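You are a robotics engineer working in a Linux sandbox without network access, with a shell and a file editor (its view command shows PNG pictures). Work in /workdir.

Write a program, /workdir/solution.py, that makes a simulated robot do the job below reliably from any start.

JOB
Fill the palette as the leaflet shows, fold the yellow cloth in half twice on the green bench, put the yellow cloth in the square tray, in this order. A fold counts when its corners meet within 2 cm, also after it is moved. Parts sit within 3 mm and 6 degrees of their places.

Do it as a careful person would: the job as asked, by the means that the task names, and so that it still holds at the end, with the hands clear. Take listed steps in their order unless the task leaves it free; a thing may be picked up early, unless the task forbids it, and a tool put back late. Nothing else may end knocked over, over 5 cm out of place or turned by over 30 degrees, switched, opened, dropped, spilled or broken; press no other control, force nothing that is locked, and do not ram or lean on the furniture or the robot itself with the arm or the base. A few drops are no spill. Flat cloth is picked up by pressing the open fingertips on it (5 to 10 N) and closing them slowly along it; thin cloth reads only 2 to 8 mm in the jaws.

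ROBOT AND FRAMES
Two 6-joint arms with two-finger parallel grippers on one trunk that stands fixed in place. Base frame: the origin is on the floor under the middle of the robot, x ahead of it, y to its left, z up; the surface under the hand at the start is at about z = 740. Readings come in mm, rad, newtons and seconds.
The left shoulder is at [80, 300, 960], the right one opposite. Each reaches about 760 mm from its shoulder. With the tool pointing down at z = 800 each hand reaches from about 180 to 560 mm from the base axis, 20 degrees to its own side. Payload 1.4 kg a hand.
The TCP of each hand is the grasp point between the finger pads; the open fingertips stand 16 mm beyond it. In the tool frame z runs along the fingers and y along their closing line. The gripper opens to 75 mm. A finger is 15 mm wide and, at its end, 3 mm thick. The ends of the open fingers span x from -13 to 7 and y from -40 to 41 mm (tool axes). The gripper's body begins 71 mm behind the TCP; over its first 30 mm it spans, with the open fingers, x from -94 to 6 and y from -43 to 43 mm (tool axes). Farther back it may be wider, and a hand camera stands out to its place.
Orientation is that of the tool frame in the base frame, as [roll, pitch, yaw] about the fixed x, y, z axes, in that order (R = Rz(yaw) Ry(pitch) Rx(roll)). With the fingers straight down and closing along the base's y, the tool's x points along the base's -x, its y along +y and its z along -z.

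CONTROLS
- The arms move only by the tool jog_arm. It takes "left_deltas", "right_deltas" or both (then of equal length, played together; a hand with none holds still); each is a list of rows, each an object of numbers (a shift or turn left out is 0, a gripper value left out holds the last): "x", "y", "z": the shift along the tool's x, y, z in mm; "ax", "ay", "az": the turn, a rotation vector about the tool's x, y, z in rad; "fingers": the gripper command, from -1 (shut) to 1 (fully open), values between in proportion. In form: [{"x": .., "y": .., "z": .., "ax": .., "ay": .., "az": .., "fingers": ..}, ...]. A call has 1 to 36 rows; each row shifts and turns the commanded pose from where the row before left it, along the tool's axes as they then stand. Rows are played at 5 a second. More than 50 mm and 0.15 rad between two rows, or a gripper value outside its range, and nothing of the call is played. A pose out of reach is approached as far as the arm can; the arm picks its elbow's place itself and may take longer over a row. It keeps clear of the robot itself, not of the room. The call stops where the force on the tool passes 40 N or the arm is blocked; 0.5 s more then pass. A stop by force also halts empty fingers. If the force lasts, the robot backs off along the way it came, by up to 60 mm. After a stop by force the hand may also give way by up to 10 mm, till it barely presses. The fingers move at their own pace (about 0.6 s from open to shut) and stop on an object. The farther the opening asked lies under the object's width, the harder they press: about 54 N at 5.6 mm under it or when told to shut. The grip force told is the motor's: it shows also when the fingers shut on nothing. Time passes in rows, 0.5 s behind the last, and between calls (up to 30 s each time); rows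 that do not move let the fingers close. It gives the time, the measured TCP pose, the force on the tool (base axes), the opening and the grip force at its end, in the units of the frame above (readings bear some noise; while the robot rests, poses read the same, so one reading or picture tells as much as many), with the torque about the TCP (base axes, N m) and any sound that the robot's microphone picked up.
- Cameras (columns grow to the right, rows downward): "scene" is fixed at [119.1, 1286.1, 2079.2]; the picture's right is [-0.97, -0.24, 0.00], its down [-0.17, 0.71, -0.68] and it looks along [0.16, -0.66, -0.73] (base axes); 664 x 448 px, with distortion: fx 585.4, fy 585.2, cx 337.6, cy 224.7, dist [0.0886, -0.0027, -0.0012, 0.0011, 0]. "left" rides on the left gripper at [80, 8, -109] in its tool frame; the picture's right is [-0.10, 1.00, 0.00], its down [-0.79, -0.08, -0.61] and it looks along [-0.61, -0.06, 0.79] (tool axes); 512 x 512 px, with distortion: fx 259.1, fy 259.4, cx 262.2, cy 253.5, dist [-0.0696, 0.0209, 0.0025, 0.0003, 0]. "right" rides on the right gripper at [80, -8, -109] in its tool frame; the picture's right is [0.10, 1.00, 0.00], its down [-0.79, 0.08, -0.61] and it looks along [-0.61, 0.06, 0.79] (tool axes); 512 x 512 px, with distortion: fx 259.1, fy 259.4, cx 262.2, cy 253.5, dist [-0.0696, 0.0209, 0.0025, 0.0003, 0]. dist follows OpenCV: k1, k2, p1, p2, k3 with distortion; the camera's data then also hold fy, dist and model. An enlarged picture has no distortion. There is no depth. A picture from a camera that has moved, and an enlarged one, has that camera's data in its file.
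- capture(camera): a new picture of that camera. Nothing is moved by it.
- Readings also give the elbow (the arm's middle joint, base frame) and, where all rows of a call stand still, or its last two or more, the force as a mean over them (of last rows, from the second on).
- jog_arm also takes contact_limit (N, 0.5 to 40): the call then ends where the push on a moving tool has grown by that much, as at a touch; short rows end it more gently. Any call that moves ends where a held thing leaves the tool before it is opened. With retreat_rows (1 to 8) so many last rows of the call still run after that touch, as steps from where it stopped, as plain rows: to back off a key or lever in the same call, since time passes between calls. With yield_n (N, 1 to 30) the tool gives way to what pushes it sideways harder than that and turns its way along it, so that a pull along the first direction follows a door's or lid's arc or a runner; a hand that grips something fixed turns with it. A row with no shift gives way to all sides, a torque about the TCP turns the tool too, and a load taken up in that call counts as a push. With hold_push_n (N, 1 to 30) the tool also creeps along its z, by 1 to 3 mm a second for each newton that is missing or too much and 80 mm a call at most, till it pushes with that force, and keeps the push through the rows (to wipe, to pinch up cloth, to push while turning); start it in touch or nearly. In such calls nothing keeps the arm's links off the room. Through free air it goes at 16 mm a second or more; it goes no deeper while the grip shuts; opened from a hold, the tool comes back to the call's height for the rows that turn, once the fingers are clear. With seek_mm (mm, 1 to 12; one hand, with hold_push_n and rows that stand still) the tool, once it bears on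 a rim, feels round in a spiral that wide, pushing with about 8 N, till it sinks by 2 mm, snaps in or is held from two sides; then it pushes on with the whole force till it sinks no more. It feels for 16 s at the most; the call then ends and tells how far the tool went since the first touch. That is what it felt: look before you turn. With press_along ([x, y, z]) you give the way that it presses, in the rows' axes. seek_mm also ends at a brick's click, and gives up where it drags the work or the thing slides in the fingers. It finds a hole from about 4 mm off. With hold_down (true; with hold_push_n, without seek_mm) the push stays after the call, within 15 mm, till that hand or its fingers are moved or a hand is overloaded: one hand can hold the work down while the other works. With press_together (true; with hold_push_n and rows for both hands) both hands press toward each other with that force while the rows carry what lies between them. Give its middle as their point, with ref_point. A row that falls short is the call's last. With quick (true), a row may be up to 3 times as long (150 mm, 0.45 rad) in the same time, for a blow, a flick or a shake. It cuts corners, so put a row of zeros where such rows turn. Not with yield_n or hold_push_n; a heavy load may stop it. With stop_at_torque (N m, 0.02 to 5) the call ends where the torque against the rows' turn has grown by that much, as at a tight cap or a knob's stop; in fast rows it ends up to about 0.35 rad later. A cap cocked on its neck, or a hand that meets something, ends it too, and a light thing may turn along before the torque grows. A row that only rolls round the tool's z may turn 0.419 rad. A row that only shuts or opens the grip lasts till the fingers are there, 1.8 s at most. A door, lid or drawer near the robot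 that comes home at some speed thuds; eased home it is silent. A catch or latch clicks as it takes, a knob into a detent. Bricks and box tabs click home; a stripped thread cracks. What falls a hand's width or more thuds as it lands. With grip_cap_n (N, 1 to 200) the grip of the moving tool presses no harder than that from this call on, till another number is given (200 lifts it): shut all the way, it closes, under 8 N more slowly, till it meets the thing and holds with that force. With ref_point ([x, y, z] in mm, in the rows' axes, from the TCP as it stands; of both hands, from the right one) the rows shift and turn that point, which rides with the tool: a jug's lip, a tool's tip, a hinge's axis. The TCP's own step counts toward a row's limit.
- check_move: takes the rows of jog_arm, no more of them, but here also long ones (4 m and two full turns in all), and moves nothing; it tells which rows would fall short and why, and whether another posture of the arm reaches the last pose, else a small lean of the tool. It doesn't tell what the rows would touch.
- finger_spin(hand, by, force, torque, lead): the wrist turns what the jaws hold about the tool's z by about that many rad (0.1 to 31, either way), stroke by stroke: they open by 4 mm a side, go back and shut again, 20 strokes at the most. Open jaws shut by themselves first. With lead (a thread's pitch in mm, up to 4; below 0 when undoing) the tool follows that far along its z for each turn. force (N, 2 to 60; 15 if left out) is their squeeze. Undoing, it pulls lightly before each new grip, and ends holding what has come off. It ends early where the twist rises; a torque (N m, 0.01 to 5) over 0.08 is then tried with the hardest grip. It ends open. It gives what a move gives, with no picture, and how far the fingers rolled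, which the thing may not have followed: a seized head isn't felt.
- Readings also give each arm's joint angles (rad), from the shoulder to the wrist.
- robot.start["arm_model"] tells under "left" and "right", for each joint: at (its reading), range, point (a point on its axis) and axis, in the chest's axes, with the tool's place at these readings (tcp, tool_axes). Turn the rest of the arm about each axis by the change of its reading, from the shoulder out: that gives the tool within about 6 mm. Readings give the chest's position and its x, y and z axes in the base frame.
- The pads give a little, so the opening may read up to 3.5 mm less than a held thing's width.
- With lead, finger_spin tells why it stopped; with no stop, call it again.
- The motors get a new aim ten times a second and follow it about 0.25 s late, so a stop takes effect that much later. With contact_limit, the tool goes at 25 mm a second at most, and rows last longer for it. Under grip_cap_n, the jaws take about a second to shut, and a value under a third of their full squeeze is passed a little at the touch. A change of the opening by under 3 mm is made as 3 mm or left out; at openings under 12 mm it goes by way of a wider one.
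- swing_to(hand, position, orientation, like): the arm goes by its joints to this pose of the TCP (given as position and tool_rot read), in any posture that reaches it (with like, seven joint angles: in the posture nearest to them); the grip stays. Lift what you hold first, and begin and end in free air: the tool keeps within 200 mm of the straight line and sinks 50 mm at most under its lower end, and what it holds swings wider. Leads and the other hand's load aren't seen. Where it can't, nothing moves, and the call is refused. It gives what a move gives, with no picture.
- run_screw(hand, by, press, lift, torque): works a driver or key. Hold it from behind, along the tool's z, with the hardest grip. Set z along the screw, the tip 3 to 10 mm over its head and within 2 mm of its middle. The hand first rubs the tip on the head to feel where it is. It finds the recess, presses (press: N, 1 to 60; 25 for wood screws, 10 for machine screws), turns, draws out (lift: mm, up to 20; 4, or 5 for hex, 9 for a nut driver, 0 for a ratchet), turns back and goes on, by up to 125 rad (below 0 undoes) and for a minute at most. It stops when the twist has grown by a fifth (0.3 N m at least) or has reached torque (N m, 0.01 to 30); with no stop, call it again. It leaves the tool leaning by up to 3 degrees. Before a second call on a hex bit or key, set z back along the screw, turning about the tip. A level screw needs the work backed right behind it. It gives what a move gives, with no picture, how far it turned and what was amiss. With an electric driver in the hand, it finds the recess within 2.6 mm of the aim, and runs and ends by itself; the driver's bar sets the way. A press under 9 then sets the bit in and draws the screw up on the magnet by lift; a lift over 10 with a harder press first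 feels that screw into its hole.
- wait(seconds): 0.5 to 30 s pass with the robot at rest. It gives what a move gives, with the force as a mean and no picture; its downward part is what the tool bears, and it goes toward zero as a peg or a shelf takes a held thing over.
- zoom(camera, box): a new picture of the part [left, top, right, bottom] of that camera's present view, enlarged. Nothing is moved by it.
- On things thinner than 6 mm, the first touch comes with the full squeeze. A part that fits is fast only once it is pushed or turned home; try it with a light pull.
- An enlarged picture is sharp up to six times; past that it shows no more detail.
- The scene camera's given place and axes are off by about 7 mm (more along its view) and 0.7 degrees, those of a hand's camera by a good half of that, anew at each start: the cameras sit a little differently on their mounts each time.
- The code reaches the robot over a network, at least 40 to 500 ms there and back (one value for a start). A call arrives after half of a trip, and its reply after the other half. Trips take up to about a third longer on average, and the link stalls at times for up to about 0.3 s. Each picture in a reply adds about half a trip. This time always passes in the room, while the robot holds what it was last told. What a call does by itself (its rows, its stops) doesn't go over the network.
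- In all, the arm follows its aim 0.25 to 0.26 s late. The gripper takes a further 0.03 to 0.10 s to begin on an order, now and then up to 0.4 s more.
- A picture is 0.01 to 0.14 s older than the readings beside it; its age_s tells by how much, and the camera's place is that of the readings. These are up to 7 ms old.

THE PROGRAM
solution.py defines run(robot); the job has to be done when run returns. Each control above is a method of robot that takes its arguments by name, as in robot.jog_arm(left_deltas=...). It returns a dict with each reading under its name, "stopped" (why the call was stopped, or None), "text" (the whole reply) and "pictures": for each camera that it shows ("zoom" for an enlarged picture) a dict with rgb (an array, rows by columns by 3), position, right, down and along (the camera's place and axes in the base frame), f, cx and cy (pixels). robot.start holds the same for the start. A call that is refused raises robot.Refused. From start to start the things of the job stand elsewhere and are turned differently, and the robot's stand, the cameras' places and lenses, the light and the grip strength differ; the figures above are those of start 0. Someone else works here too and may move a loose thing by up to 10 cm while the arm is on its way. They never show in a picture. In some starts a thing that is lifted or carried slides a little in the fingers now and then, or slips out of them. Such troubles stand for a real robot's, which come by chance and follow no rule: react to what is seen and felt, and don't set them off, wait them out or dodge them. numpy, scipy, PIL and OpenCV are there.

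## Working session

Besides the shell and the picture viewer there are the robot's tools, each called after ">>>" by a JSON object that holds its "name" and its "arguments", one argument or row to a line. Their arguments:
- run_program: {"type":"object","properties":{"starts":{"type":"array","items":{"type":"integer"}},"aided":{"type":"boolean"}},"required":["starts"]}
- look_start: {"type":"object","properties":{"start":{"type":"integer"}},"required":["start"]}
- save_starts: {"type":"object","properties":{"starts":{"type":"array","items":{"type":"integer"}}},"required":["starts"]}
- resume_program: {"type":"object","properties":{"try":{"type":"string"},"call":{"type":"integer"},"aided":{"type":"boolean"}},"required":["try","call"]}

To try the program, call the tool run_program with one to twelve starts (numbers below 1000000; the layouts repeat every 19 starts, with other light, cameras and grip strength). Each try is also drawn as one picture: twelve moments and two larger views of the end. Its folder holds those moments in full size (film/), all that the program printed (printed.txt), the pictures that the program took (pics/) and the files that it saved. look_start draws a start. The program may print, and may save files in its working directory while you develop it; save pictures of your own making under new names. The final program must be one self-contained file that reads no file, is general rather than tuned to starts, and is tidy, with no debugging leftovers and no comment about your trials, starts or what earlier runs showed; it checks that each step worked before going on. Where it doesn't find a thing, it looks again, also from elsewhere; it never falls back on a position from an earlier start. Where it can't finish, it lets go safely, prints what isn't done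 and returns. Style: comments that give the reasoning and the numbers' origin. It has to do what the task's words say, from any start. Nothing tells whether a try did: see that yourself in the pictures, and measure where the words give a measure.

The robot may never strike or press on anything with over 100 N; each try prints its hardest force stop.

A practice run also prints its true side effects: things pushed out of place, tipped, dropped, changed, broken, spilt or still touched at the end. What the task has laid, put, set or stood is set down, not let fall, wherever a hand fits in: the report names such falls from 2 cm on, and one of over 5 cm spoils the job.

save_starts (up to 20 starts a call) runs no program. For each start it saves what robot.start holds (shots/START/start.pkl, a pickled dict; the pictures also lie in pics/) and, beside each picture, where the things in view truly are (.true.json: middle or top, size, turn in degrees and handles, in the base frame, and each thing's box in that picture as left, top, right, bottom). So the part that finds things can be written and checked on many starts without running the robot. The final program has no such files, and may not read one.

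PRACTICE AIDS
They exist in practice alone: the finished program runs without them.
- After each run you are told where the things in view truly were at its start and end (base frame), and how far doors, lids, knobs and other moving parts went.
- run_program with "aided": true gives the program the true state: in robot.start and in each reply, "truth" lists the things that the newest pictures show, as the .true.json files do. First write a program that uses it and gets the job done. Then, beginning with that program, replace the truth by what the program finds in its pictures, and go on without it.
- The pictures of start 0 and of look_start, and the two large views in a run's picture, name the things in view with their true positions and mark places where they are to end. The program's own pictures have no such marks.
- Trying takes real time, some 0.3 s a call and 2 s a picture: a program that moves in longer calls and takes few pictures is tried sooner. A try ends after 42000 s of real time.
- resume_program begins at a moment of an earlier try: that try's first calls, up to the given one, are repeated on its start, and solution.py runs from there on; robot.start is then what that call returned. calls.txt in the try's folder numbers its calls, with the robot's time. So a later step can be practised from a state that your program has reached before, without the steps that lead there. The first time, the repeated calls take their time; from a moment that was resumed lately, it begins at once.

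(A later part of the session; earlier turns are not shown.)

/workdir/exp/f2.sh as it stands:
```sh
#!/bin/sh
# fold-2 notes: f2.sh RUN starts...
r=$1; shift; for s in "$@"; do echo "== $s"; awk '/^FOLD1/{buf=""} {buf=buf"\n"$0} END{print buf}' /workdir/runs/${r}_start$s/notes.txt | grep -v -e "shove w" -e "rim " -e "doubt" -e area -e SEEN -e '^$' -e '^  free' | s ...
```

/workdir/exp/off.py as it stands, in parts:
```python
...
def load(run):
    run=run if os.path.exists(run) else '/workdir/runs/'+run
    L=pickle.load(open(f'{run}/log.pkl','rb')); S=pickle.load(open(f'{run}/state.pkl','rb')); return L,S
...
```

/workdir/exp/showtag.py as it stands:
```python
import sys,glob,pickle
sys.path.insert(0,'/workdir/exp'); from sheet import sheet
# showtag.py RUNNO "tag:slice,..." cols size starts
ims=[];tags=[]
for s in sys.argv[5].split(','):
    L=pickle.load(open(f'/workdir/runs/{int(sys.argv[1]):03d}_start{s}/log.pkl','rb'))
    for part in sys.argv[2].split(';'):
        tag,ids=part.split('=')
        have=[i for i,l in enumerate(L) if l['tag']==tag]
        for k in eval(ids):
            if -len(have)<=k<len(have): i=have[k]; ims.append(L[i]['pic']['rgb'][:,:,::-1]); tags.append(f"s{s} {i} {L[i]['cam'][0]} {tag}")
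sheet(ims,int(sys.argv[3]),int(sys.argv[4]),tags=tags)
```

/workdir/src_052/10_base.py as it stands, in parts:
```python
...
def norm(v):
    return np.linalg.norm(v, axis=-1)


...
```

```bash
cd /workdir; exp/f2.sh 052 9 21 28 47; python3 exp/showtag.py 052 "fold2=range(0,8);stack=[0,1]" 10 190 9,21,28,47; ls v
```

```text
== 9
FOLD1 L1 [276, 216, 741] 2-1 [11, 6, 5] | L4 [266, -98, 741] 3-4 [8, 10, 3] d [13, 13] top 757.0
 PLOUGH left 36 w 3.4 down [1.6 1.5 5.2] slid [-0.6 15.9 0.9] lean 0.0 -0.03 [[-5, -10, 0], [-9, -11, 0], [7, 5, 13], [18, 9, 11]] corner [-34.6 -30.4] held [[20, -11, 3], [17, -18, 7]]
 lifted L1 [271, 206, 741] 2-1 [7, 5, 5] | L4 [280, -69, 776] 3-4 [-2, 6, 4] d [10, 7] top 782.0
 held [[21, -9, 3], [18, -14, 7]]
 PLOUGH right 38 w 2.8 down [2.3 2.9 1.9] slid [ 1.2 17.7 -0.2] lean 0.2 -0.03 [[3, -1, 0], [4, 0, 0], [0, 1, 0], [2, 1, 0]] corner [ 16.5 -35.5] held [[103, 32, -3], [98, 25, -8]]
 up L1 [274, 205, 741] 2-1 [8, 6, 5] | L4 [282, -34, 813] 3-4 [-4, 8, -1] d [11, 9] top 826.0
 held [[20, -7, 2], [16, -13, 6]]
 close L1 [274, 205, 741] 2 [8, 6, 5] 3 [14, -109, 105] 4 [20, -116, 108] max 160 top 854.0
 lower [278.5 224.6 740. ] seen None holds [ 36.5 -30.8] held [[20, -8, 2], [14, -15, 4]]
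 over L1 [274, 206, 741] 2 [4, 6, 3] 3 [24, -4, 30] 4 [23, -11, 30] max 39 top 786.0
 tips [([316.6, 194.8, 754.8]), ([404.3, 172.9, 766. ])] pitch -0.72 0.56
 right off L1 [274, 206, 741] 2 [4, 6, 3] 3 [24, -4, 30] 4 [23, -11, 30] max 39 top 771.0
FOLD2 L1 [274, 206, 741] 2 [0, 5, 2] 3 [9, 29, 10] 4 [14, 17, 13] max 32 top 758.0
== 21
FOLD1 L1 [283, 225, 747] 2-1 [9, 2, 1] | L4 [256, -85, 741] 3-4 [5, 8, 2] d [9, 10] top 761.0
 PLOUGH left 36 w 2.6 down [2.4 0.9 5. ] slid [-1.1 16.2 0.4] lean 0.0 -0.09 [[1, -2, 1], [1, -2, 0], [2, 10, 22], [11, 16, 15]] corner [-37. -28.] held [[28, -5, -5], [24, -8, 4]]
 lifted L1 [284, 223, 748] 2-1 [9, 2, 0] | L4 [263, -41, 778] 3-4 [-6, 13, 1] d [9, 14] top 789.0
 held [[34, 15, 2], [27, 3, 5]]
 PLOUGH right 38 w 3.4 down [1.7 1.8 0.1] slid [ 2.4 20.9 -0.5] lean 0.2 -0.09 [[1, 1, 0], [1, 1, 0], [0, 1, 0], [-1, 0, 0]] corner [ 15.5 -35.4] held [[70, 46, 7], [77, 34, 1]]
 up L1 [285, 224, 748] 2-1 [9, 2, 0] | L4 [266, -4, 802] 3-4 [1, 15, -10] d [9, 18] top 809.0
 held [[26, 28, 1], [26, 10, 3]]
 sight left tip [282.8 188.6 741.5] edges [([275.8, 148.3, 741.5]), ([329.9, 204.4, 741.5])] true [285. 223. 749.]
 close L1 [285, 223, 749] 2 [9, 3, 0] 3 [1, -78, 68] 4 [5, -102, 81] max 133 top 841.0
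 lower [284.4 232.6 740. ] seen [281.1 208.7 740. ] holds [ 35.7 -32.4] held [[30, 37, -4], [24, 11, 2]]
 over L1 [283, 227, 747] 2 [9, 2, 3] 3 [14, -42, 8] 4 [20, -42, 25] max 53 top 776.0
 tips [([323. , 175. , 755.5]), ([398.4, 150.8, 762.8])] pitch -0.72 0.56
 right off L1 [265, 226, 747] 2 [8, 3, 2] 3 [15, -40, 9] 4 [18, -39, 25] max 50 top 776.0
FOLD2 L1 [260, 224, 747] 2 [8, 3, 2] 3 [14, -39, 12] 4 [9, -34, 22] max 44 top 770.0
== 28
FOLD1 L1 [275, 208, 741] 2-1 [11, 6, 4] | L4 [270, -105, 743] 3-4 [8, 7, 4] d [13, 11] top 758.0
 PLOUGH left 36 w 2.2 down [1.8 0.8 5.6] slid [-1.7 17.6 1.1] lean 0.0 -0.01 [[0, -4, 0], [-3, -5, 0], [-11, 17, 9], [2, 21, -2]] corner [-34.2 -30.3] held [[38, -3, 6], [32, -9, 20]]
 lifted L1 [275, 204, 741] 2-1 [8, 5, 4] | L4 [261, -85, 741] 3-4 [5, 37, 27] d [10, 46] top 778.0
 held [[36, 14, 11], [41, -19, 43]]
 PLOUGH right 38 w 2.6 down [1.6 1.6 1. ] slid [-0. 18.9 0.4] lean 0.2 -0.01 [[8, 2, 0], [9, 2, 0], [1, 0, -4], [11, -16, 0]] corner [ 18. -33.8] held [[89, 54, 30], [93, -31, 28]]
 up L1 [283, 206, 741] 2-1 [9, 5, 4] | L4 [279, -60, 790] 3-4 [-14, 39, -2] d [11, 41] top 811.0
 held [[37, 18, 12], [25, -13, 37]]
 sight left tip [280. 175.7 741.5] edges [([277.4, 134.6, 741.5]), ([325.3, 194.9, 741.5])] true [282. 205. 741.]
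 close L1 [282, 205, 741] 2 [8, 5, 4] 3 [-3, -101, 76] 4 [15, -140, 56] max 154 top 845.0
 lower [276.5 216.4 740. ] seen [278.1 195.5 740. ] holds [ 37.5 -29.3] held [[33, 21, 11], [17, 7, 53]]
 over L1 [282, 206, 741] 2 [5, 6, 3] 3 [-8, -33, 15] 4 [28, -85, 3] max 94 top 782.0
 tips [([315.6, 167.2, 754.1]), ([406. , 146.2, 766.5])] pitch -0.72 0.56
 right off L1 [282, 206, 741] 2 [5, 6, 3] 3 [-8, -33, 15] 4 [25, -85, 3] max 93 top 776.0
FOLD2 L1 [282, 207, 741] 2 [4, 6, 3] 3 [-10, -32, 10] 4 [23, -86, 3] max 94 top 775.0
== 47
FOLD1 L1 [271, 213, 751] 2-1 [11, 9, -2] | L4 [275, -101, 741] 3-4 [-2, 10, 1] d [14, 10] top 760.0
 call 160 jog_arm stopped in row 10 (left hand): the force on the tool passed its limit at 48 N (the readings are from after the stop); the commanded pose is now the measured one [('stopped 
 PLOUGH left 36 w 4.4 down [2.6 0.1 4.3] slid [1.2 9.3 4.2] lean 0.0 0.0 [[-2, -5, 0], [-2, -5, 0], [1, 2, 15], [13, 11, 19]] corner [-34.5 -30.1] held [[36, -9, 6], [22, -10, 3]]
 lifted L1 [267, 194, 751] 2-1 [11, 9, -2] | L4 [287, -89, 782] 3-4 [-12, 1, -2] d [14, 12] top 782.0
 held [[37, -3, 5], [25, -5, 3]]
 PLOUGH right 38 w 2.6 down [1. 3.7 0.7] slid [-0.1 16. -0.2] lean 0.2 0.0 [[5, -3, 0], [6, -3, 0], [0, 1, 0], [0, 1, 0]] corner [ 19. -35.6] held [[133, 34, 7], [125, 29, 0]]
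 up L1 [272, 191, 751] 2-1 [11, 9, -2] | L4 [290, -46, 810] 3-4 [-12, 0, -4] d [14, 13] top 824.0
 held [[37, 3, 4], [24, 1, 2]]
 close L1 [270, 188, 751] 2 [11, 10, -2] 3 [7, -90, 81] 4 [19, -95, 89] max 139 top 859.0
 lower [272. 224. 740.] seen None holds [ 38.5 -28.1] held [[37, 7, 3], [25, -2, 1]]
 over L1 [267, 196, 745] 2 [2, 8, 2] 3 [8, 11, 17] 4 [19, 9, 20] max 29 top 792.0
 tips [([310.3, 194.8, 754.3]), ([400.7, 176.9, 766.6])] pitch -0.72 0.56
 right off L1 [267, 196, 745] 2 [2, 8, 2] 3 [9, 11, 16] 4 [19, 10, 20] max 29 top 766.0
FOLD2 L1 [267, 196, 742] 2 [1, 7, 2] 3 [1, 12, 5] 4 [5, 11, 10] max 16 top 760.0
 PLOUGH left 40 w 3.1 down [1.6 2.2 2.5] slid [-1.3 20.9 2.6] lean 0.0 0.14 [[1, -9, -1], [0, -9, -1], [-1, -10, -1], [-2, -10, 0]] corner [ 27.1 -32.3] held [[141, 112, 34], [138, 112, 28]]
 first on L1 [267, 187, 741] 2 [0, 7, 2] 3 [-1, 12, 5] 4 [2, 11, 11] max 16 top 768.0
 pitched L1 [265, 188, 741] 2 [0, 6, 2] 3 [0, 11, 6] 4 [2, 10, 11] max 15 top 780.0
a.png
b.png
h0.png
h1.png
sc0.png
sc1.png
sc2.png
sc3.png
sc4.png
set
```

View /workdir/v/a.png

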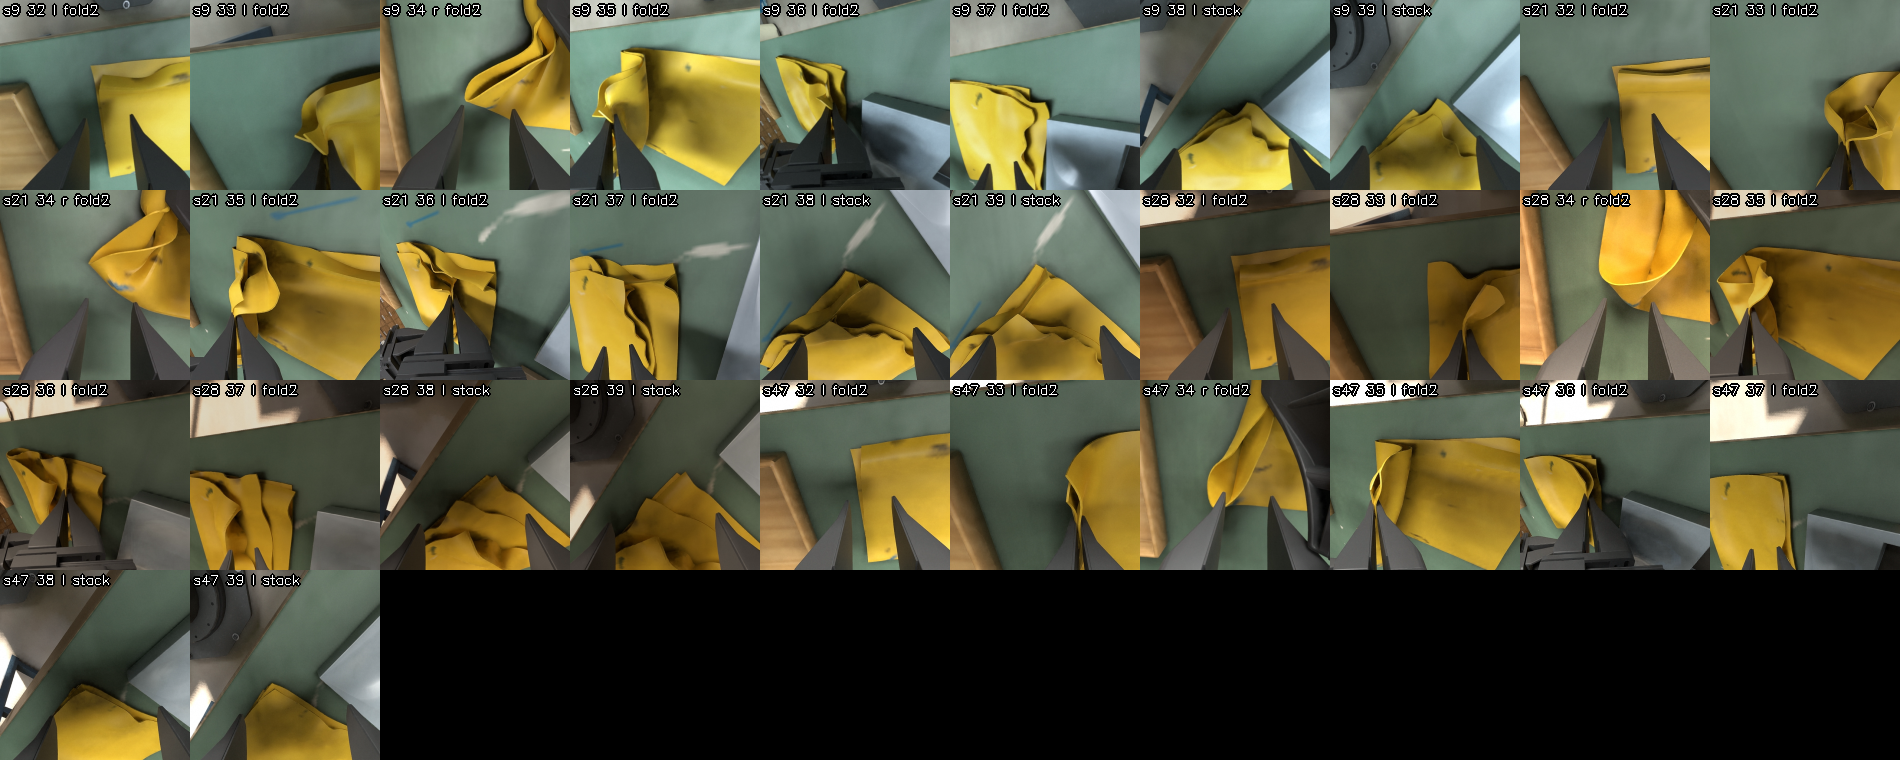

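```bash
cd /workdir; ls runs | grep -e ^050 -e ^051 | tr '\n' ' '; for s in $(ls runs | grep ^050 | sed 's/.*start//'); do exp/f2.sh 050 $s | grep -e == -e FOLD1 -e PLOUGH -e lower -e ' over' -e tips -e FOLD2 -e ' close' ; done; cat exp/e32.py
```

```text
050_start10 050_start14 050_start19 050_start2 050_start21 050_start25 050_start26 050_start28 050_start4 050_start6 050_start7 050_start9 051_start10 051_start14 051_start19 051_start2 051_start21 051_start25 051_start26 051_start28 051_start4 051_start6 051_start7 051_start9 == 10
FOLD1 L1 [299, 209, 749] 2-1 [10, 8, 2] | L4 [270, -102, 742] 3-4 [1, 7, 1] d [13, 7] top 762.0
 PLOUGH left 40 w 3.0 down [ 1. -2. 3.7] slid [ 2.6 11.1 0.5] lean 0.0 -0.08 [[-7, -10, -3], [-13, -13, -2], [7, 11, 19], [9, 17, 11]] corner [-27.7 -29.9] held [[25, -1, -2], [24, -3, 6]]
 PLOUGH right 38 w 2.4 down [ 2.3 1.1 -2.4] slid [-0.7 16.6 0.1] lean 0.2 -0.08 [[1, 0, -1], [1, 0, 0], [0, 0, 0], [0, 0, 0]] corner [ 18.9 -35. ] held [[106, 45, -9], [106, 36, -5]]
 close L1 [294, 200, 746] 2 [3, 4, 3] 3 [2, -82, 108] 4 [0, -91, 104] max 139 top 873.0
 lower [296. 220.3 740. ] seen [294.1 204.6 740. ] holds [ 22.6 -32.1] held [[21, 2, -5], [22, -2, 4]]
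 over L1 [293, 201, 743] 2 [2, 5, 2] 3 [8, -8, 20] 4 [5, -18, 20] max 29 top 791.0
 tips [([316.9, 173. , 753.7]), ([392.5, 158. , 765.5])] pitch -0.72 0.56 floor 744
FOLD2 L1 [293, 201, 741] 2 [-1, 5, 1] 3 [-8, 7, 2] 4 [1, -8, 10] max 19 top 767.0
 tips [310.2 184.9 746.3]
 PLOUGH right 46 w 9.6 down [ 0.9 2.6 -0.2] slid [ 4.7 25.2 0.3] lean 0.0 0.0 [[-19, -11, 0], [-21, -11, 0], [-21, -13, 0], [-21, -11, -2]] corner [ -0.8 -42.5] held [[106, 99, 31], [102, 93
 tips [ 384.8 -343.3 760.3] tray [ 382. -291. 745.] [380.0, -289.0, 755.0] w 8.6
== 14
FOLD1 L1 [275, 223, 741] 2-1 [-2, 2, 13] | L4 [280, -91, 741] 3-4 [-18, 8, 0] d [13, 20] top 757.0
 PLOUGH left 40 w 2.7 down [ 0.3 -1.2 6.4] slid [-1.1 25.1 0.4] lean 0.0 0.0 [[-1, -4, 1], [0, -4, 1], [8, 24, 25], [1, 34, 4]] corner [-24.3 -32.7] held [[20, 3, -3], [9, 1, 18]]
== 19
FOLD1 L1 [285, 211, 742] 2-1 [-8, 5, 4] | L4 [262, -104, 742] 3-4 [-13, 16, 1] d [10, 21] top 757.0
 PLOUGH left 34 w 2.5 down [ 1.4 -1.3 5.4] slid [3. 4.7 0.2] lean 0.0 -0.11 [[-5, -12, 0], [-7, -13, -3], [-9, -6, 8], [8, 12, -1]] corner [-28.3 -23.9] held [[39, -5, 10], [9, -2, 20]]
 PLOUGH right 38 w 3.1 down [ 3. 0.1 -0.3] slid [-1.5 16.9 -0.3] lean 0.2 -0.11 [[6, -3, 0], [7, -3, -1], [1, 3, 1], [0, 0, 0]] corner [ 17.3 -34.5] held [[149, 10, 10], [120, -4, 10]]
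 close L1 [284, 194, 742] 2 [-10, 4, 0] 3 [-27, -75, 97] 4 [0, -93, 93] max 135 top 865.0
 lower [276.3 223.1 740. ] seen [281.5 203.1 740. ] holds [ 22.7 -27.5] held [[39, 9, 7], [10, 0, 20]]
 over L1 [282, 194, 743] 2 [-8, 4, 3] 3 [-9, 0, 9] 4 [13, -20, 10] max 33 top 786.0
 tips [([304.6, 175.5, 755.8]), ([410.5, 153.8, 766.5])] pitch -0.72 0.57 floor 745
FOLD2 L1 [282, 194, 741] 2 [-11, 4, 0] 3 [-16, 11, 2] 4 [5, 2, 7] max 23 top 769.0
 tips [300.1 186.4 746.1]
 PLOUGH right 46 w 10.1 down [1.9 1.5 0.6] slid [ 4. 26. -0.4] lean 0.0 0.02 [[-10, -8, 0], [-11, -10, -1], [-12, -11, -1], [-12, -6, 0]] corner [ -0.9 -41.4] held [[108, 95, 32], [85, 95, 3
 tips [ 357.8 -356.2 760.8] tray [ 358. -300. 745.] [360.0, -297.0, 755.0] w 9.8
== 2
FOLD1 L1 [273, 217, 752] 2-1 [9, 3, -4] | L4 [264, -96, 742] 3-4 [7, 5, 5] d [10, 10] top 759.0
 PLOUGH left 34 w 2.7 down [ 1. -0.9 5.8] slid [-0.9 20.1 0.7] lean 0.0 -0.02 [[-2, -6, 2], [-1, -6, 0], [-3, 15, 12], [6, 19, 12]] corner [-25.5 -26.6] held [[21, -5, 2], [19, -7, 7]]
== 21
FOLD1 L1 [276, 218, 750] 2-1 [10, 6, -2] | L4 [280, -97, 741] 3-4 [4, 13, 3] d [12, 14] top 758.0
 PLOUGH left 40 w 2.9 down [ 0.8 -1.6 5.5] slid [ 2.4 8.3 -0.1] lean 0.0 0.01 [[-8, -15, -3], [-6, -15, 0], [26, 4, 29], [11, 17, 8]] corner [-30.3 -32.8] held [[4, 0, -12], [24, -3, 12]]
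 PLOUGH right 38 w 2.9 down [ 2.4 2.8 -0.7] slid [-1.9 16.7 -0.2] lean 0.2 0.01 [[1, 0, 0], [1, 0, 0], [0, 0, 1], [-1, 0, 0]] corner [ 22.1 -34.4] held [[80, 34, -22], [97, 16, -6]]
 close L1 [269, 206, 749] 2 [12, 6, -1] 3 [37, -79, 110] 4 [17, -95, 100] max 143 top 881.0
 lower [273.2 224. 740. ] seen [269.2 208.1 740. ] holds [ 31.3 -29.9] held [[4, 2, -12], [24, -3, 6]]
 over L1 [267, 206, 742] 2 [5, 6, 6] 3 [31, -6, 30] 4 [11, -23, 22] max 44 top 789.0
 tips [([300.6, 177.2, 753.7]), ([365.9, 172.6, 765.9])] pitch -0.72 0.57 floor 746
FOLD2 L1 [266, 206, 741] 2 [3, 6, 0] 3 [-12, 31, 4] 4 [2, 22, 13] max 33 top 764.0
 tips [288. 190.3 746.2]
 PLOUGH right 46 w 9.6 down [1.5 1.8 0.3] slid [ 3.1 27.4 -1. ] lean 0.0 0.1 [[-13, -11, 0], [-15, -10, 0], [-20, -15, -1], [-20, -11, -2]] corner [ 2.5 -41.5] held [[113, 114, 34], [101, 11
 tips [ 365.7 -331.2 760.3] tray [ 364. -279. 745.] [362.0, -277.0, 755.0] w 8.6
== 25
FOLD1 L1 [274, 199, 741] 2-1 [2, 10, 6] | L4 [272, -115, 744] 3-4 [-4, 11, -3] d [12, 12] top 756.0
 PLOUGH left 34 w 1.9 down [ 1.1 -1.1 7.3] slid [-3.5 21.1 2.7] lean 0.0 -0.02 [[-2, -5, 0], [-2, -6, 0], [-3, 7, 7], [1, 18, -3]] corner [-25.6 -26.4] held [[32, -13, 16], [24, -14, 23]]
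== 26
== 28
FOLD1 L1 [259, 200, 746] 2-1 [4, 8, 1] | L4 [265, -112, 741] 3-4 [5, 5, 4] d [9, 8] top 755.0
 PLOUGH left 40 w 3.3 down [ 0.6 -0.3 6.6] slid [ 2.3 9.3 -0.3] lean 0.0 0.02 [[-5, -15, 1], [-6, -15, 2], [8, 13, 19], [13, 14, 14]] corner [-30.1 -34.1] held [[21, -2, -2], [21, -7, 6]]
 PLOUGH right 38 w 2.9 down [-0.2 0.7 0.7] slid [-4.7 16.4 -0.3] lean 0.2 0.02 [[2, 0, 0], [3, 0, 0], [0, 2, 0], [0, 0, 0]] corner [ 24.5 -32.3] held [[119, 26, -3], [119, 14, 0]]
 close L1 [256, 185, 746] 2 [4, 7, 2] 3 [20, -80, 107] 4 [19, -90, 103] max 141 top 887.0
 lower [262.5 209.9 740. ] seen [257.1 193.7 740. ] holds [ 31.1 -31.2] held [[20, 2, -3], [21, -3, 7]]
 over L1 [255, 186, 741] 2 [3, 7, 3] 3 [16, -11, 30] 4 [13, -20, 22] max 36 top 805.0
 tips [([288.5, 161.4, 755.1]), ([380.7, 159.8, 766. ])] pitch -0.71 0.57 floor 747
FOLD2 L1 [255, 187, 741] 2 [3, 7, 0] 3 [-1, 35, 4] 4 [5, 24, 13] max 35 top 762.0
 tips [275.1 176.3 748. ]
 PLOUGH right 46 w 10.3 down [1.4 2.9 1.1] slid [ 4.1 29.4 -0.7] lean 0.0 0.06 [[2, 8, 0], [2, 9, 0], [0, 9, 0], [0, 8, 0]] corner [ 0.8 -42.8] held [[88, 133, 40], [90, 127, 35]]
 tips [ 374.4 -320.2 761.1] tray [ 376. -270. 745.] [374.0, -267.0, 755.0] w 9.9
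== 4
== 6
FOLD1 L1 [292, 195, 744] 2-1 [-5, 2, 8] | L4 [264, -119, 745] 3-4 [9, 9, 1] d [10, 13] top 763.0
 PLOUGH left 40 w 3.4 down [ 1.2 -1.1 6.3] slid [ 0.9 8.7 -0.5] lean 0.0 -0.06 [[-14, -22, 0], [-13, -19, 0], [15, 8, 25], [22, 17, 17]] corner [-27.2 -31.4] held [[6, 0, -9], [8, -1, 0]]
 PLOUGH right 38 w 2.6 down [ 2.8 2.2 -1.7] slid [-2.1 18.6 -0.4] lean 0.2 -0.06 [[0, 0, 0], [0, 0, 0], [0, 0, 0], [0, 0, 0]] corner [ 19.3 -35.6] held [[87, 43, -17], [88, 37, -11]]
 close L1 [279, 176, 744] 2 [-3, 6, 7] 3 [19, -74, 113] 4 [15, -81, 107] max 136 top 876.0
 lower [282.6 204.3 740. ] seen [278.2 185.6 740. ] holds [ 23.4 -32.5] held [[7, 1, -8], [10, -1, 2]]
 over L1 [279, 177, 741] 2 [-2, 8, 2] 3 [17, -5, 31] 4 [13, -12, 26] max 37 top 794.0
 tips [([301. , 153.5, 754.9]), ([372.8, 141.7, 765.7])] pitch -0.72 0.56 floor 746
FOLD2 L1 [279, 177, 741] 2 [-3, 8, 0] 3 [-14, 11, 1] 4 [-6, 6, 4] max 18 top 762.0
 tips [296.6 168.3 745.9]
 PLOUGH right 46 w 10.1 down [ 0.6 1.8 -0.2] slid [ 4.6 26.4 -0.4] lean 0.0 0.0 [[6, 10, 0], [7, 11, 0], [7, 10, 0], [7, 10, 0]] corner [ -0.6 -41.7] held [[83, 118, 38], [83, 113, 34]]
 tips [ 367.1 -348.1 761.2] tray [ 367. -294. 745.] [368.0, -293.0, 755.0] w 9.6
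== 7
== 9
FOLD1 L1 [272, 215, 748] 2-1 [12, 5, -1] | L4 [273, -101, 741] 3-4 [3, 9, 2] d [13, 10] top 758.0
 PLOUGH left 34 w 2.8 down [ 0.4 -0.8 5.8] slid [4.5 5.1 0.8] lean 0.0 0.01 [[-3, -7, 0], [-3, -7, 0], [2, -5, 17], [11, 4, 0]] corner [-30.1 -27.5] held [[31, -8, 1], [26, -11, 20]]
 PLOUGH right 38 w 2.8 down [1.6 2.6 2.1] slid [-3.2 14.5 -0.4] lean 0.2 0.01 [[5, -1, -1], [5, -1, 0], [-1, 1, 0], [1, 1, 1]] corner [ 22.8 -34.3] held [[124, 25, -6], [117, 24, 1]]
 close L1 [274, 207, 747] 2 [12, 5, 0] 3 [-2, -92, 108] 4 [7, -98, 104] max 146 top 872.0
 lower [269.5 221.8 740. ] seen [271.1 211.8 740. ] holds [ 30.7 -24.8] held [[33, -3, 0], [24, -5, 7]]
 over L1 [272, 208, 742] 2 [6, 4, 7] 3 [0, -9, 24] 4 [9, -15, 22] max 28 top 793.0
 tips [([303. , 186.6, 752.9]), ([386.2, 173.3, 766. ])] pitch -0.72 0.56 floor 746
FOLD2 L1 [271, 208, 741] 2 [2, 5, 1] 3 [-13, 1, 5] 4 [-10, -2, 7] max 16 top 759.0
 tips [287.9 193.5 747. ]
 PLOUGH right 46 w 10.5 down [1.4 1.1 2.4] slid [ 2.7 26.3 -0.7] lean 0.0 0.07 [[-17, -11, 0], [-19, -11, 0], [-17, -14, -2], [-17, -14, -2]] corner [ 1.5 -41. ] held [[112, 94, 30], [110, 9
 tips [ 377.6 -325.4 761.4] tray [ 379. -273. 745.] [380.0, -270.0, 755.0] w 10.2
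ORDER=[19,6,9,7,2,10,4,21,25,14,26,28]; N=ORDER.index(START) if START in ORDER else int(os.environ.get('N',0))
DEV_N=4.5; DEV_MU=0.45; DEV_BITE=[34,40][N%2]; DEV_ALONG=[24,30][N//2%2]; DEV_FLAP2=2; DEV_H2=14; DEV_PITCH=0.8; DEV_ROOM=float(os.environ.get('ROOM',0.6)); DEV_LEAN_R=float(os.environ.get('LR',-0.2)); DEV_PAT=4
DEV_LIFT=[[(-10,34)],[(0,50),(0,95)],[(20,60),(55,120),(70,150)]][N%3]
DEV_WAY=[[[(150,52),(90,55)],[(-10,50)],[(-35,42),(-58,15)]],[[(150,95),(60,98)],[(-5,90)],[(-35,55),(-56,15)]],[[(150,150),(70,150)],[(40,140),(15,112)],[(-22,65),(-55,15)]]][N%3]
def DEV_LOOK(rig,arm): pass
def DEV_SHOVE(rig,arm,T,opening,thick):
    if N in (3,4,8,9) and arm is rig.left: return shove(rig,arm,T,opening,thick+0.3)
    return pinch(rig,arm,T,opening,PRESS+2,level(yaw_of(T)+np.pi/2),thick)
def main(rig,pal):
    LIMIT[:]=[rig.robot.time+650,3,time.time()-T0+2300]; F=Folder(rig,pal); L,R=rig.arms; I=lambda D:np.round(D).astype(int).tolist(); now=lambda:('call',rig.robot.calls,round(time.time()-T0))
    TAG[0]='room'; F.make_room(); mid=F.bench.grid.points(BENCH)[F.bench.cloth].mean(0); dev_clear(F)
    if not spread_and_fold(F,mid,4): print('not flat'); return
    TAG[0]='check1'; rig.move_both({a:[above(a,BENCH+80)] for a in rig.arms})
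    for a,(i,j) in zip(rig.arms,((0,1),(3,2))):
        inspect(F,a,F.corners[a],level(np.pi-a.side*np.pi/4)); C=own()[IDX]
        if norm(C[i]-C[j])>14:
            F.smooth(a,F.corners[a],level(np.pi-a.side*np.pi/4)); report('PAT1'); inspect(F,a,F.corners[a],level(np.pi-a.side*np.pi/4))
    mid=at_height([F.hem+80,F.place[1]],BENCH); c=see(F,mid); D=report('FOLD1'); print('rounds',ROUND[0],'fold1',I(D[:2]),*now())
    if D[1]>45: return
    TAG[0]='fold2'; low=F.fold_again(); TAG[0]='stack'; inspect(F,L,low,level(0.75*np.pi)); D=report('FOLD2'); print('fold2',I(D[-1]),*now())
    if D[-1]>60: return
    F.smooth(L,low,level(0.75*np.pi)); D=report('PAT2'); inspect(F,L,low,level(0.75*np.pi)); c=see(F,low+[75,-75,0]); print('pat',I(D[-1]),c.lies_as(SIDE/2,SIDE/2))
    TAG[0]='tray'; F.put_in_tray(); rig.move(R,above(R)); print('tray',I(report('TRAY')[-1]),*now())
    TAG[0]='intray'; hover(rig,F.bench,R,F.tray[:3,3],330); rig.look(R,F.tray[:3,3],300); inspect(F,R,stack(),level(0.75*np.pi))
```

```bash
cd /workdir; for s in $(ls runs | grep ^051 | sed 's/.*start//'); do exp/f2.sh 051 $s | awk '/^FOLD2/{print; exit} {print}' | grep -e == -e FOLD1 -e 'PLOUGH left' -e lower -e ' over' -e tips -e FOLD2 ; done; cat exp/e33.py | head -8; diff src_050/35_bench.py src/35_bench.py
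```

```text
== 10
FOLD1 L1 [295, 196, 749] 2-1 [21, 5, -7] | L4 [264, -109, 746] 3-4 [5, 4, 1] d [23, 6] top 759.0
 PLOUGH left 36 w 2.2 down [ 1.8 -2. 4.1] slid [6. 5.6 7.6] lean 0.0 -0.11 [[-7, -13, 1], [-15, -17, 2], [14, -18, 3], [10, -9, 3]] corner [-42.8 -23.8] held [[29, -27, 14], [39, -23, 15]]
 lower [298.2 208.8 740. ] seen None holds [ 41. -30.7] held [[30, -24, 20], [47, -7, 18]]
 over L1 [285, 181, 748] 2 [11, 3, -4] 3 [34, -20, 25] 4 [15, -6, 16] max 47 top 791.0
 tips [([341.6, 177.6, 753.2]), ([417.9, 147.8, 763.4])] pitch -0.72 0.56
FOLD2 L1 [281, 179, 748] 2 [10, 2, -4] 3 [18, 30, 14] 4 [16, 1, 14] max 38 top 776.0
== 14
FOLD1 L1 [293, 217, 749] 2-1 [1, 0, 11] | L4 [273, -86, 744] 3-4 [8, 3, 3] d [11, 9] top 760.0
 PLOUGH left 36 w 2.7 down [ 0.7 -0.6 6. ] slid [9.4 2.2 0.2] lean 0.0 -0.05 [[-6, -10, -4], [-19, -16, -10], [16, -19, 8], [19, -5, 20]] corner [-40.1 -27.4] held [[28, -19, 4], [34, -7, -4
 lower [290.3 227.3 740. ] seen None holds [ 41.3 -29.4] held [[35, -12, 4], [38, 6, 1]]
 over L1 [287, 208, 743] 2 [-12, -7, 5] 3 [15, -7, 30] 4 [10, 6, 19] max 37 top 783.0
 tips [([334.3, 197.3, 754.6]), ([413.5, 174.8, 763.8])] pitch -0.72 0.56
FOLD2 L1 [279, 203, 741] 2 [-12, -8, 3] 3 [9, 33, 4] 4 [-4, 12, 0] max 46 top 769.0
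== 19
FOLD1 L1 [286, 192, 741] 2-1 [2, 5, 9] | L4 [283, -117, 741] 3-4 [1, 4, 2] d [10, 5] top 761.0
 PLOUGH left 36 w 1.7 down [ 1.1 -2.4 5.5] slid [ 7.7 2.2 -0.1] lean 0.05 0.0 [[-8, -19, 6], [-23, -24, -4], [17, -21, -1], [12, -11, 0]] corner [-33. -27.6] held [[26, -27, 15], [32, -21, 1
 lower [276. 198. 740.] seen None holds [ 37. -25.6] held [[25, -23, 21], [7, -9, 104]]
 over L1 [279, 177, 741] 2 [-17, -2, 0] 3 [16, -25, 29] 4 [34, -97, 11] max 108 top 789.0
 tips [([317.6, 171.1, 754.8]), ([399.4, 150.6, 764.3])] pitch -0.72 0.56
FOLD2 L1 [277, 177, 741] 2 [-20, -4, 0] 3 [-16, 22, 18] 4 [27, -96, 15] max 126 top 773.0
== 2
FOLD1 L1 [271, 217, 747] 2-1 [20, 10, -6] | L4 [277, -92, 741] 3-4 [-5, 15, 2] d [23, 16] top 758.0
 PLOUGH left 36 w 2.5 down [ 0.3 -1.1 5.8] slid [8.5 4.4 0.1] lean 0.0 0.0 [[-3, -11, 4], [-9, -13, 4], [7, -16, -2], [15, 2, 4]] corner [-32.3 -28.9] held [[40, -14, 18], [26, -11, 15]]
 lower [266. 232. 740.] seen None holds [ 36.3 -26.9] held [[49, 12, 5], [30, -1, 8]]
 over L1 [267, 214, 741] 2 [7, 9, 5] 3 [-9, 2, 14] 4 [11, -3, 23] max 26 top 785.0
 tips [([305.7, 204.3, 754.9]), ([390.1, 184.6, 764.4])] pitch -0.72 0.56
FOLD2 L1 [257, 215, 741] 2 [5, 9, 2] 3 [-13, 0, 7] 4 [-1, -2, 9] max 21 top 760.0
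== 21
FOLD1 L1 [279, 220, 744] 2-1 [9, 5, 2] | L4 [282, -96, 741] 3-4 [0, 11, 5] d [10, 12] top 758.0
 PLOUGH left 36 w 2.6 down [ 0.6 -1.6 5.5] slid [7.3 3.3 1.3] lean 0.0 0.0 [[-3, -9, 0], [-2, -8, 0], [9, -12, -5], [20, -5, 0]] corner [-38.5 -28.3] held [[38, -12, 20], [27, -16, 19]]
 lower [276. 226. 740.] seen None holds [ 42.5 -26.3] held [[34, -13, 20], [31, -13, 19]]
 over L1 [277, 215, 741] 2 [2, 7, 1] 3 [12, -23, 27] 4 [18, -27, 25] max 45 top 780.0
 tips [([323.6, 199.9, 755.8]), ([400.1, 180.1, 764.3])] pitch -0.72 0.56
FOLD2 L1 [257, 217, 741] 2 [-1, 6, 1] 3 [0, 17, 13] 4 [14, -1, 20] max 25 top 764.0
== 25
FOLD1 L1 [277, 202, 741] 2-1 [1, 0, 2] | L4 [264, -111, 745] 3-4 [9, 8, 0] d [2, 12] top 757.0
 PLOUGH left 36 w 2.2 down [-0.2 -0.7 7.4] slid [0. 8.6 0.7] lean 0.0 -0.05 [[-8, -19, 0], [-8, -17, -1], [-1, 1, 13], [14, 9, 8]] corner [-33.1 -27.8] held [[27, -7, 5], [21, -8, 10]]
 lower [279.6 206.4 740. ] seen [270.5 183.7 740. ] holds [ 34.6 -28.9] held [[28, -6, 7], [22, -9, 14]]
 over L1 [268, 183, 741] 2 [1, 1, 1] 3 [20, -26, 32] 4 [16, -45, 23] max 53 top 779.0
 tips [([308.4, 153.8, 754.4]), ([393.1, 130.6, 764.7])] pitch -0.72 0.56
FOLD2 L1 [256, 180, 741] 2 [1, 2, 1] 3 [-3, -7, 11] 4 [3, -30, 17] max 36 top 766.0
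== 26
== 28
FOLD1 L1 [262, 214, 749] 2-1 [4, 12, 0] | L4 [275, -96, 744] 3-4 [1, 11, 0] d [13, 11] top 755.0
 PLOUGH left 36 w 2.6 down [ 0.6 -0.8 6.5] slid [4.1 4.1 3.4] lean 0.0 0.04 [[-2, -9, -1], [-2, -10, 0], [9, -10, -2], [11, 3, -3]] corner [-37.3 -30.6] held [[36, -14, 22], [35, -12, 23]]
 lower [262.2 228.9 740. ] seen None holds [ 43.6 -25.4] held [[43, -1, 5], [41, -5, 19]]
 over L1 [263, 200, 748] 2 [3, 11, 1] 3 [1, 8, 21] 4 [6, 1, 16] max 22 top 799.0
 tips [([305.8, 202.6, 756. ]), ([393.1, 186.8, 766.2])] pitch -0.73 0.56
FOLD2 L1 [262, 201, 741] 2 [2, 10, 0] 3 [-9, 9, 7] 4 [-3, 4, 8] max 15 top 764.0
== 4
== 6
FOLD1 L1 [281, 205, 741] 2-1 [-5, 5, 3] | L4 [270, -108, 741] 3-4 [-8, 14, 0] d [8, 16] top 758.0
 PLOUGH left 36 w 2.7 down [-0.8 -2.5 5.5] slid [8.9 6.3 1.4] lean 0.0 -0.06 [[-3, -17, 0], [-24, -29, -2], [24, -31, 0], [24, -10, 9]] corner [-38.9 -25.2] held [[30, -31, 18], [22, -22, 10
 lower [277.2 217. 740. ] seen None holds [ 39.8 -27.8] held [[28, -30, 12], [32, -18, 17]]
 over L1 [275, 187, 741] 2 [-25, -5, 3] 3 [36, -17, 46] 4 [21, -1, 29] max 76 top 787.0
 tips [([321.6, 185.7, 756.9]), ([396.1, 162.3, 762.3])] pitch -0.73 0.56
FOLD2 L1 [248, 186, 741] 2 [-26, -13, 0] 3 [-16, 29, 15] 4 [4, -1, 5] max 46 top 770.0
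== 7
FOLD1 L1 [287, 178, 755] 2-1 [2, -6, -2] | L4 [303, -133, 741] 3-4 [33, 58, 2] d [7, 67] top 770.0
== 9
FOLD1 L1 [261, 200, 756] 2-1 [16, 14, -11] | L4 [268, -103, 742] 3-4 [5, 6, 4] d [24, 9] top 759.0
 PLOUGH left 36 w 2.2 down [ 0.1 -1.6 6.2] slid [-2.1 5.6 7.5] lean 0.0 0.04 [[-3, -3, 0], [-6, -6, 1], [-12, 0, 13], [3, -1, 11]] corner [-30.7 -29.8] held [[40, -7, 10], [30, -16, 15]]
 lower [255.2 216.1 740. ] seen None holds [ 37.1 -24.8] held [[38, 6, 9], [27, -12, 19]]
 over L1 [251, 201, 746] 2 [7, 10, 4] 3 [2, -2, 11] 4 [13, -20, 16] max 33 top 798.0
 tips [([291.7, 189.8, 754.5]), ([385.9, 174.1, 764.8])] pitch -0.72 0.56
FOLD2 L1 [251, 202, 742] 2 [4, 8, 2] 3 [-1, -5, 17] 4 [5, -22, 18] max 34 top 774.0
ORDER=[19,6,9,7,2,10,4,21,25,14,26,28]; N=ORDER.index(START) if START in ORDER else int(os.environ.get('N',0))
DEV_BITE=36; DEV_ALONG=[32,38][N%2]; DEV_FLAP2=2; DEV_H2=14; DEV_PITCH=0.8; DEV_ROOM=float(os.environ.get('ROOM',0.8)); DEV_LEAN_R=float(os.environ.get('LR',0.15)); DEV_LEAN_L=float(os.environ.get('LL',-0.1)); DEV_YAW_L=float(os.environ.get('YL',-0.3)); DEV_PAT=4
DEV_RIGHT_FIRST=N%3==0 if 'RF' not in os.environ else int(os.environ['RF']); DEV_SPAN=128; DEV_SHORT_R=48; DEV_RISE=[8,16][N//2%2]; DEV_BITE4=44; DEV_SITE4=30
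DEV_WAY=[[(0.03,36),(0.12,52)],[(0.5,55)],[(0.85,48)],[(0.94,40),(1,26)]]
def main(rig,pal):
    LIMIT[:]=[rig.robot.time+800,3,time.time()-T0+1800]; F=Folder(rig,pal); L,R=rig.arms; I=lambda D:np.round(D).astype(int).tolist(); now=lambda:('call',rig.robot.calls,round(time.time()-T0))
    TAG[0]='room'; F.make_room(); mid=F.bench.grid.points(BENCH)[F.bench.cloth].mean(0); dev_clear(F)
    if not spread_and_fold(F,mid,5): print('not flat'); return
175c175,182
< def pinch(rig, arm, T, opening, force, way=None, step=0.0):
---
> def bearing(arm, T, force):
>     """The pose to command, so that the soft joints hold the hand at T while its fingertips bear on something with a force."""
>     q = arm.motors_for(T)
>     levers = np.array([tips_of(arm.forward(q + turn)) - tips_of(arm.forward(q)) for turn in np.eye(6) * 1e-4]) / 1e-4
>     return arm.true_of(arm.forward(q + levers @ force / 1000 / STIFFNESS))
> 
> 
> def pinch(rig, arm, T, opening, force, way=None, step=0.0, lead=None):
185a193,196
>     # A command that only goes down would also push the hand some 20 mm away from its shoulder.
>     push = 0 * UP if lead is None else way * lead - UP * force * 0.85
>     if lead is not None:
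>         rig.play({arm: [bearing(arm, T, push)]}, step=6, loaded=True)
192c203
<     press([opening] * 7, [0] * 7)  # the soft joints take two seconds to build up the push, and tilt the hand as they do
---
>     press([opening] * (7 if lead is None else 4), [0] * 7)  # the soft joints take two seconds to build up the push, and tilt the hand as they do
202,244c213
<     arm.opening, arm.aim = 0, arm.read
<     return down_at
< 
< 
< def levers(arm, T):
<     """How far (mm) the fingertips go for a rad of each joint."""
<     q = arm.motors_for(T)
<     return np.array([tips_of(arm.forward(q + turn)) - tips_of(arm.forward(q)) for turn in np.eye(6) * 1e-4]) / 1e-4
< 
< 
< def bearing(arm, T, force):
<     """The pose to command, so that the soft joints hold the hand at T while its fingertips bear on something with a force."""
<     return arm.true_of(arm.forward(arm.motors_for(T) + levers(arm, T) @ force / 1000 / STIFFNESS))
< 
< 
< def shove(rig, arm, T, opening, step):
<     """Takes all layers at a rim: the inner finger stands just over them, while the outer one shoves them in along the bench.
< 
<     T is the level stance, with the tool's y toward the inner finger, which is kept `step` mm higher than
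<     the outer one. Gives the fingertips' height as read on the bench.
<     """
<     way = level(heading(T[:3, 1]))
< 
<     def stand(width, floor):
<         tilt = tilt_for(step, width)
<         tips = at_height(tips_of(T) + way * (opening - width) / 2, floor + tilt * (width / 2 + 3))
<         return pitched(on_tips(tips, T[:3, :3]), -way, tilt)
< 
<     rig.move(arm, stand(opening, BENCH + 14), step=20, opening=opening)
<     rig.settle({arm: stand(opening, BENCH + 14)}, 1.5, 3)
<     force = -UP * DEV_N
<     rig.play({arm: [stand(opening, BENCH + 4), bearing(arm, stand(opening, BENCH), force)]}, step=6, loaded=True)
<     down_at = arm.pose
<     floor = BENCH + (tips_of(arm.pose) - tips_of(stand(opening, BENCH)))[2]
<     # The wrist gives 3 to 6 mm to a newton, so the finger's friction has to be commanded along with its way.
<     force = force + way * DEV_N * DEV_MU
<     for widths in np.array_split(np.linspace(opening, 0, int(opening / 4) + 1), 3):  # the jaws mangle steps under 3 mm
<         rig.play({arm: [bearing(arm, stand(max(width, 4), floor), force) for width in widths]}, opening=widths, loaded=True)
<         goal = stand(arm.width, floor)
<         give = levers(arm, goal)[:, :2].T / STIFFNESS @ levers(arm, goal)[:, :2] / 1000
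<         force[:2] += np.clip(0.7 * np.linalg.solve(give, (tips_of(goal) - tips_of(arm.pose))[:2]), -1.5, 1.5)
<         note('    shove w', arm.width, 'off', tips_of(arm.pose) - tips_of(goal), 'tilt %.3f %.3f' % (arm.pose[2, 1], goal[2, 1]), 'force', force, arm.force); DEV_LOOK(rig, arm)  #dev
<     rig.fingers([arm], 0, 2)
---
>     arm.opening, arm.aim = 0, arm.read_of(bearing(arm, arm.pose, push))
```

```bash
cd /workdir; cat > exp/u2.py <<'EOF'
import pickle,sys,glob,re,numpy as np
np.set_printoptions(precision=0,suppress=True,linewidth=200)
for run in sorted(sum([glob.glob(f'/workdir/runs/{r}_start*') for r in sys.argv[1:]],[])):
    txt=open(run+'/notes.txt').read()
    m=re.search(r'FOLD2 L1 (\[.*?\]) 2 (\[.*?\]) 3 (\[.*?\]) 4 (\[.*?\]) max (\d+)',txt)
    if not m or '  lower' not in txt: continue
    L=pickle.load(open(run+'/log.pkl','rb')); out=[]
    f2=[l for l in L if l['tag']=='fold2' and l['cam']!='scene']
    L1=np.array(eval(m[1]))
    for l in f2[-3:]+[l for l in L if l['tag']=='stack'][:1]:
        t=l['truth']['yellow cloth']; C=np.array(t['corners']); mm=C.mean(0); C=C[np.argsort(np.arctan2(*(C-mm).T[[1,0]]))]
        O=np.array(t['own_corners']); p=O[np.argmin(np.linalg.norm(O-L1,axis=1)+O[:,2])]
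        e=(C[1]-C[0])[:2]; e/=np.linalg.norm(e); n=np.array([-e[1],e[0]])
        out.append(int((p[:2]-C[0][:2])@n))
    print(run[-12:],out,'2',m[2],'3',m[3],'4',m[4],m[5])
EOF
python3 exp/u2.py 050 051 052; python3 - <<'EOF'
import pickle
L=pickle.load(open('/workdir/runs/052_start9/log.pkl','rb')); print(L[-1]['truth']['yellow cloth'])
EOF
```

```text
/050_start10 [155, 141, 146, 146] 2 [-1, 5, 1] 3 [-8, 7, 2] 4 [1, -8, 10] 19
/050_start19 [147, 133, 135, 135] 2 [-11, 4, 0] 3 [-16, 11, 2] 4 [5, 2, 7] 23
/050_start21 [148, 141, 141, 141] 2 [3, 6, 0] 3 [-12, 31, 4] 4 [2, 22, 13] 33
/050_start28 [138, 138, 140, 140] 2 [3, 7, 0] 3 [-1, 35, 4] 4 [5, 24, 13] 35
s/050_start6 [154, 143, 144, 144] 2 [-3, 8, 0] 3 [-14, 11, 1] 4 [-6, 6, 4] 18
s/050_start9 [160, 149, 153, 153] 2 [2, 5, 1] 3 [-13, 1, 5] 4 [-10, -2, 7] 16
/051_start10 [168, 137, 140, 140] 2 [10, 2, -4] 3 [18, 30, 14] 4 [16, 1, 14] 38
/051_start14 [169, 137, 139, 139] 2 [-12, -8, 3] 3 [9, 33, 4] 4 [-4, 12, 0] 46
/051_start19 [160, 139, 140, 140] 2 [-20, -4, 0] 3 [-16, 22, 18] 4 [27, -96, 15] 126
s/051_start2 [182, 149, 151, 151] 2 [5, 9, 2] 3 [-13, 0, 7] 4 [-1, -2, 9] 21
/051_start21 [171, 143, 146, 146] 2 [-1, 6, 1] 3 [0, 17, 13] 4 [14, -1, 20] 25
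/051_start25 [162, 155, 155, 155] 2 [1, 2, 1] 3 [-3, -7, 11] 4 [3, -30, 17] 36
/051_start28 [169, 139, 145, 145] 2 [2, 10, 0] 3 [-9, 9, 7] 4 [-3, 4, 8] 15
s/051_start6 [152, 131, 138, 138] 2 [-26, -13, 0] 3 [-16, 29, 15] 4 [4, -1, 5] 46
s/051_start9 [189, 136, 141, 141] 2 [4, 8, 2] 3 [-1, -5, 17] 4 [5, -22, 18] 34
/052_start21 [176, 162, 163, 163] 2 [8, 3, 2] 3 [14, -39, 12] 4 [9, -34, 22] 44
/052_start28 [185, 154, 157, 157] 2 [4, 6, 3] 3 [-10, -32, 10] 4 [23, -86, 3] 94
/052_start47 [170, 140, 143, 143] 2 [1, 7, 2] 3 [1, 12, 5] 4 [5, 11, 10] 16
s/052_start9 [159, 140, 140, 140] 2 [0, 5, 2] 3 [9, 29, 10] 4 [14, 17, 13] 32
{'name': 'yellow cloth', 'centre': [345.0, 141.0, 745.0], 'corners': [[425.0, 220.0, 749.0], [283.0, 235.0, 751.0], [266.0, 66.0, 742.0], [422.0, 59.0, 742.0]], 'top_z': 758.0, 'own_corners': [[274.0, 211.0, 743.0], [283.0, 235.0, 751.0], [288.0, 223.0, 754.0], [274.0, 206.0, 741.0]], 'lies_open': 0.27}
```

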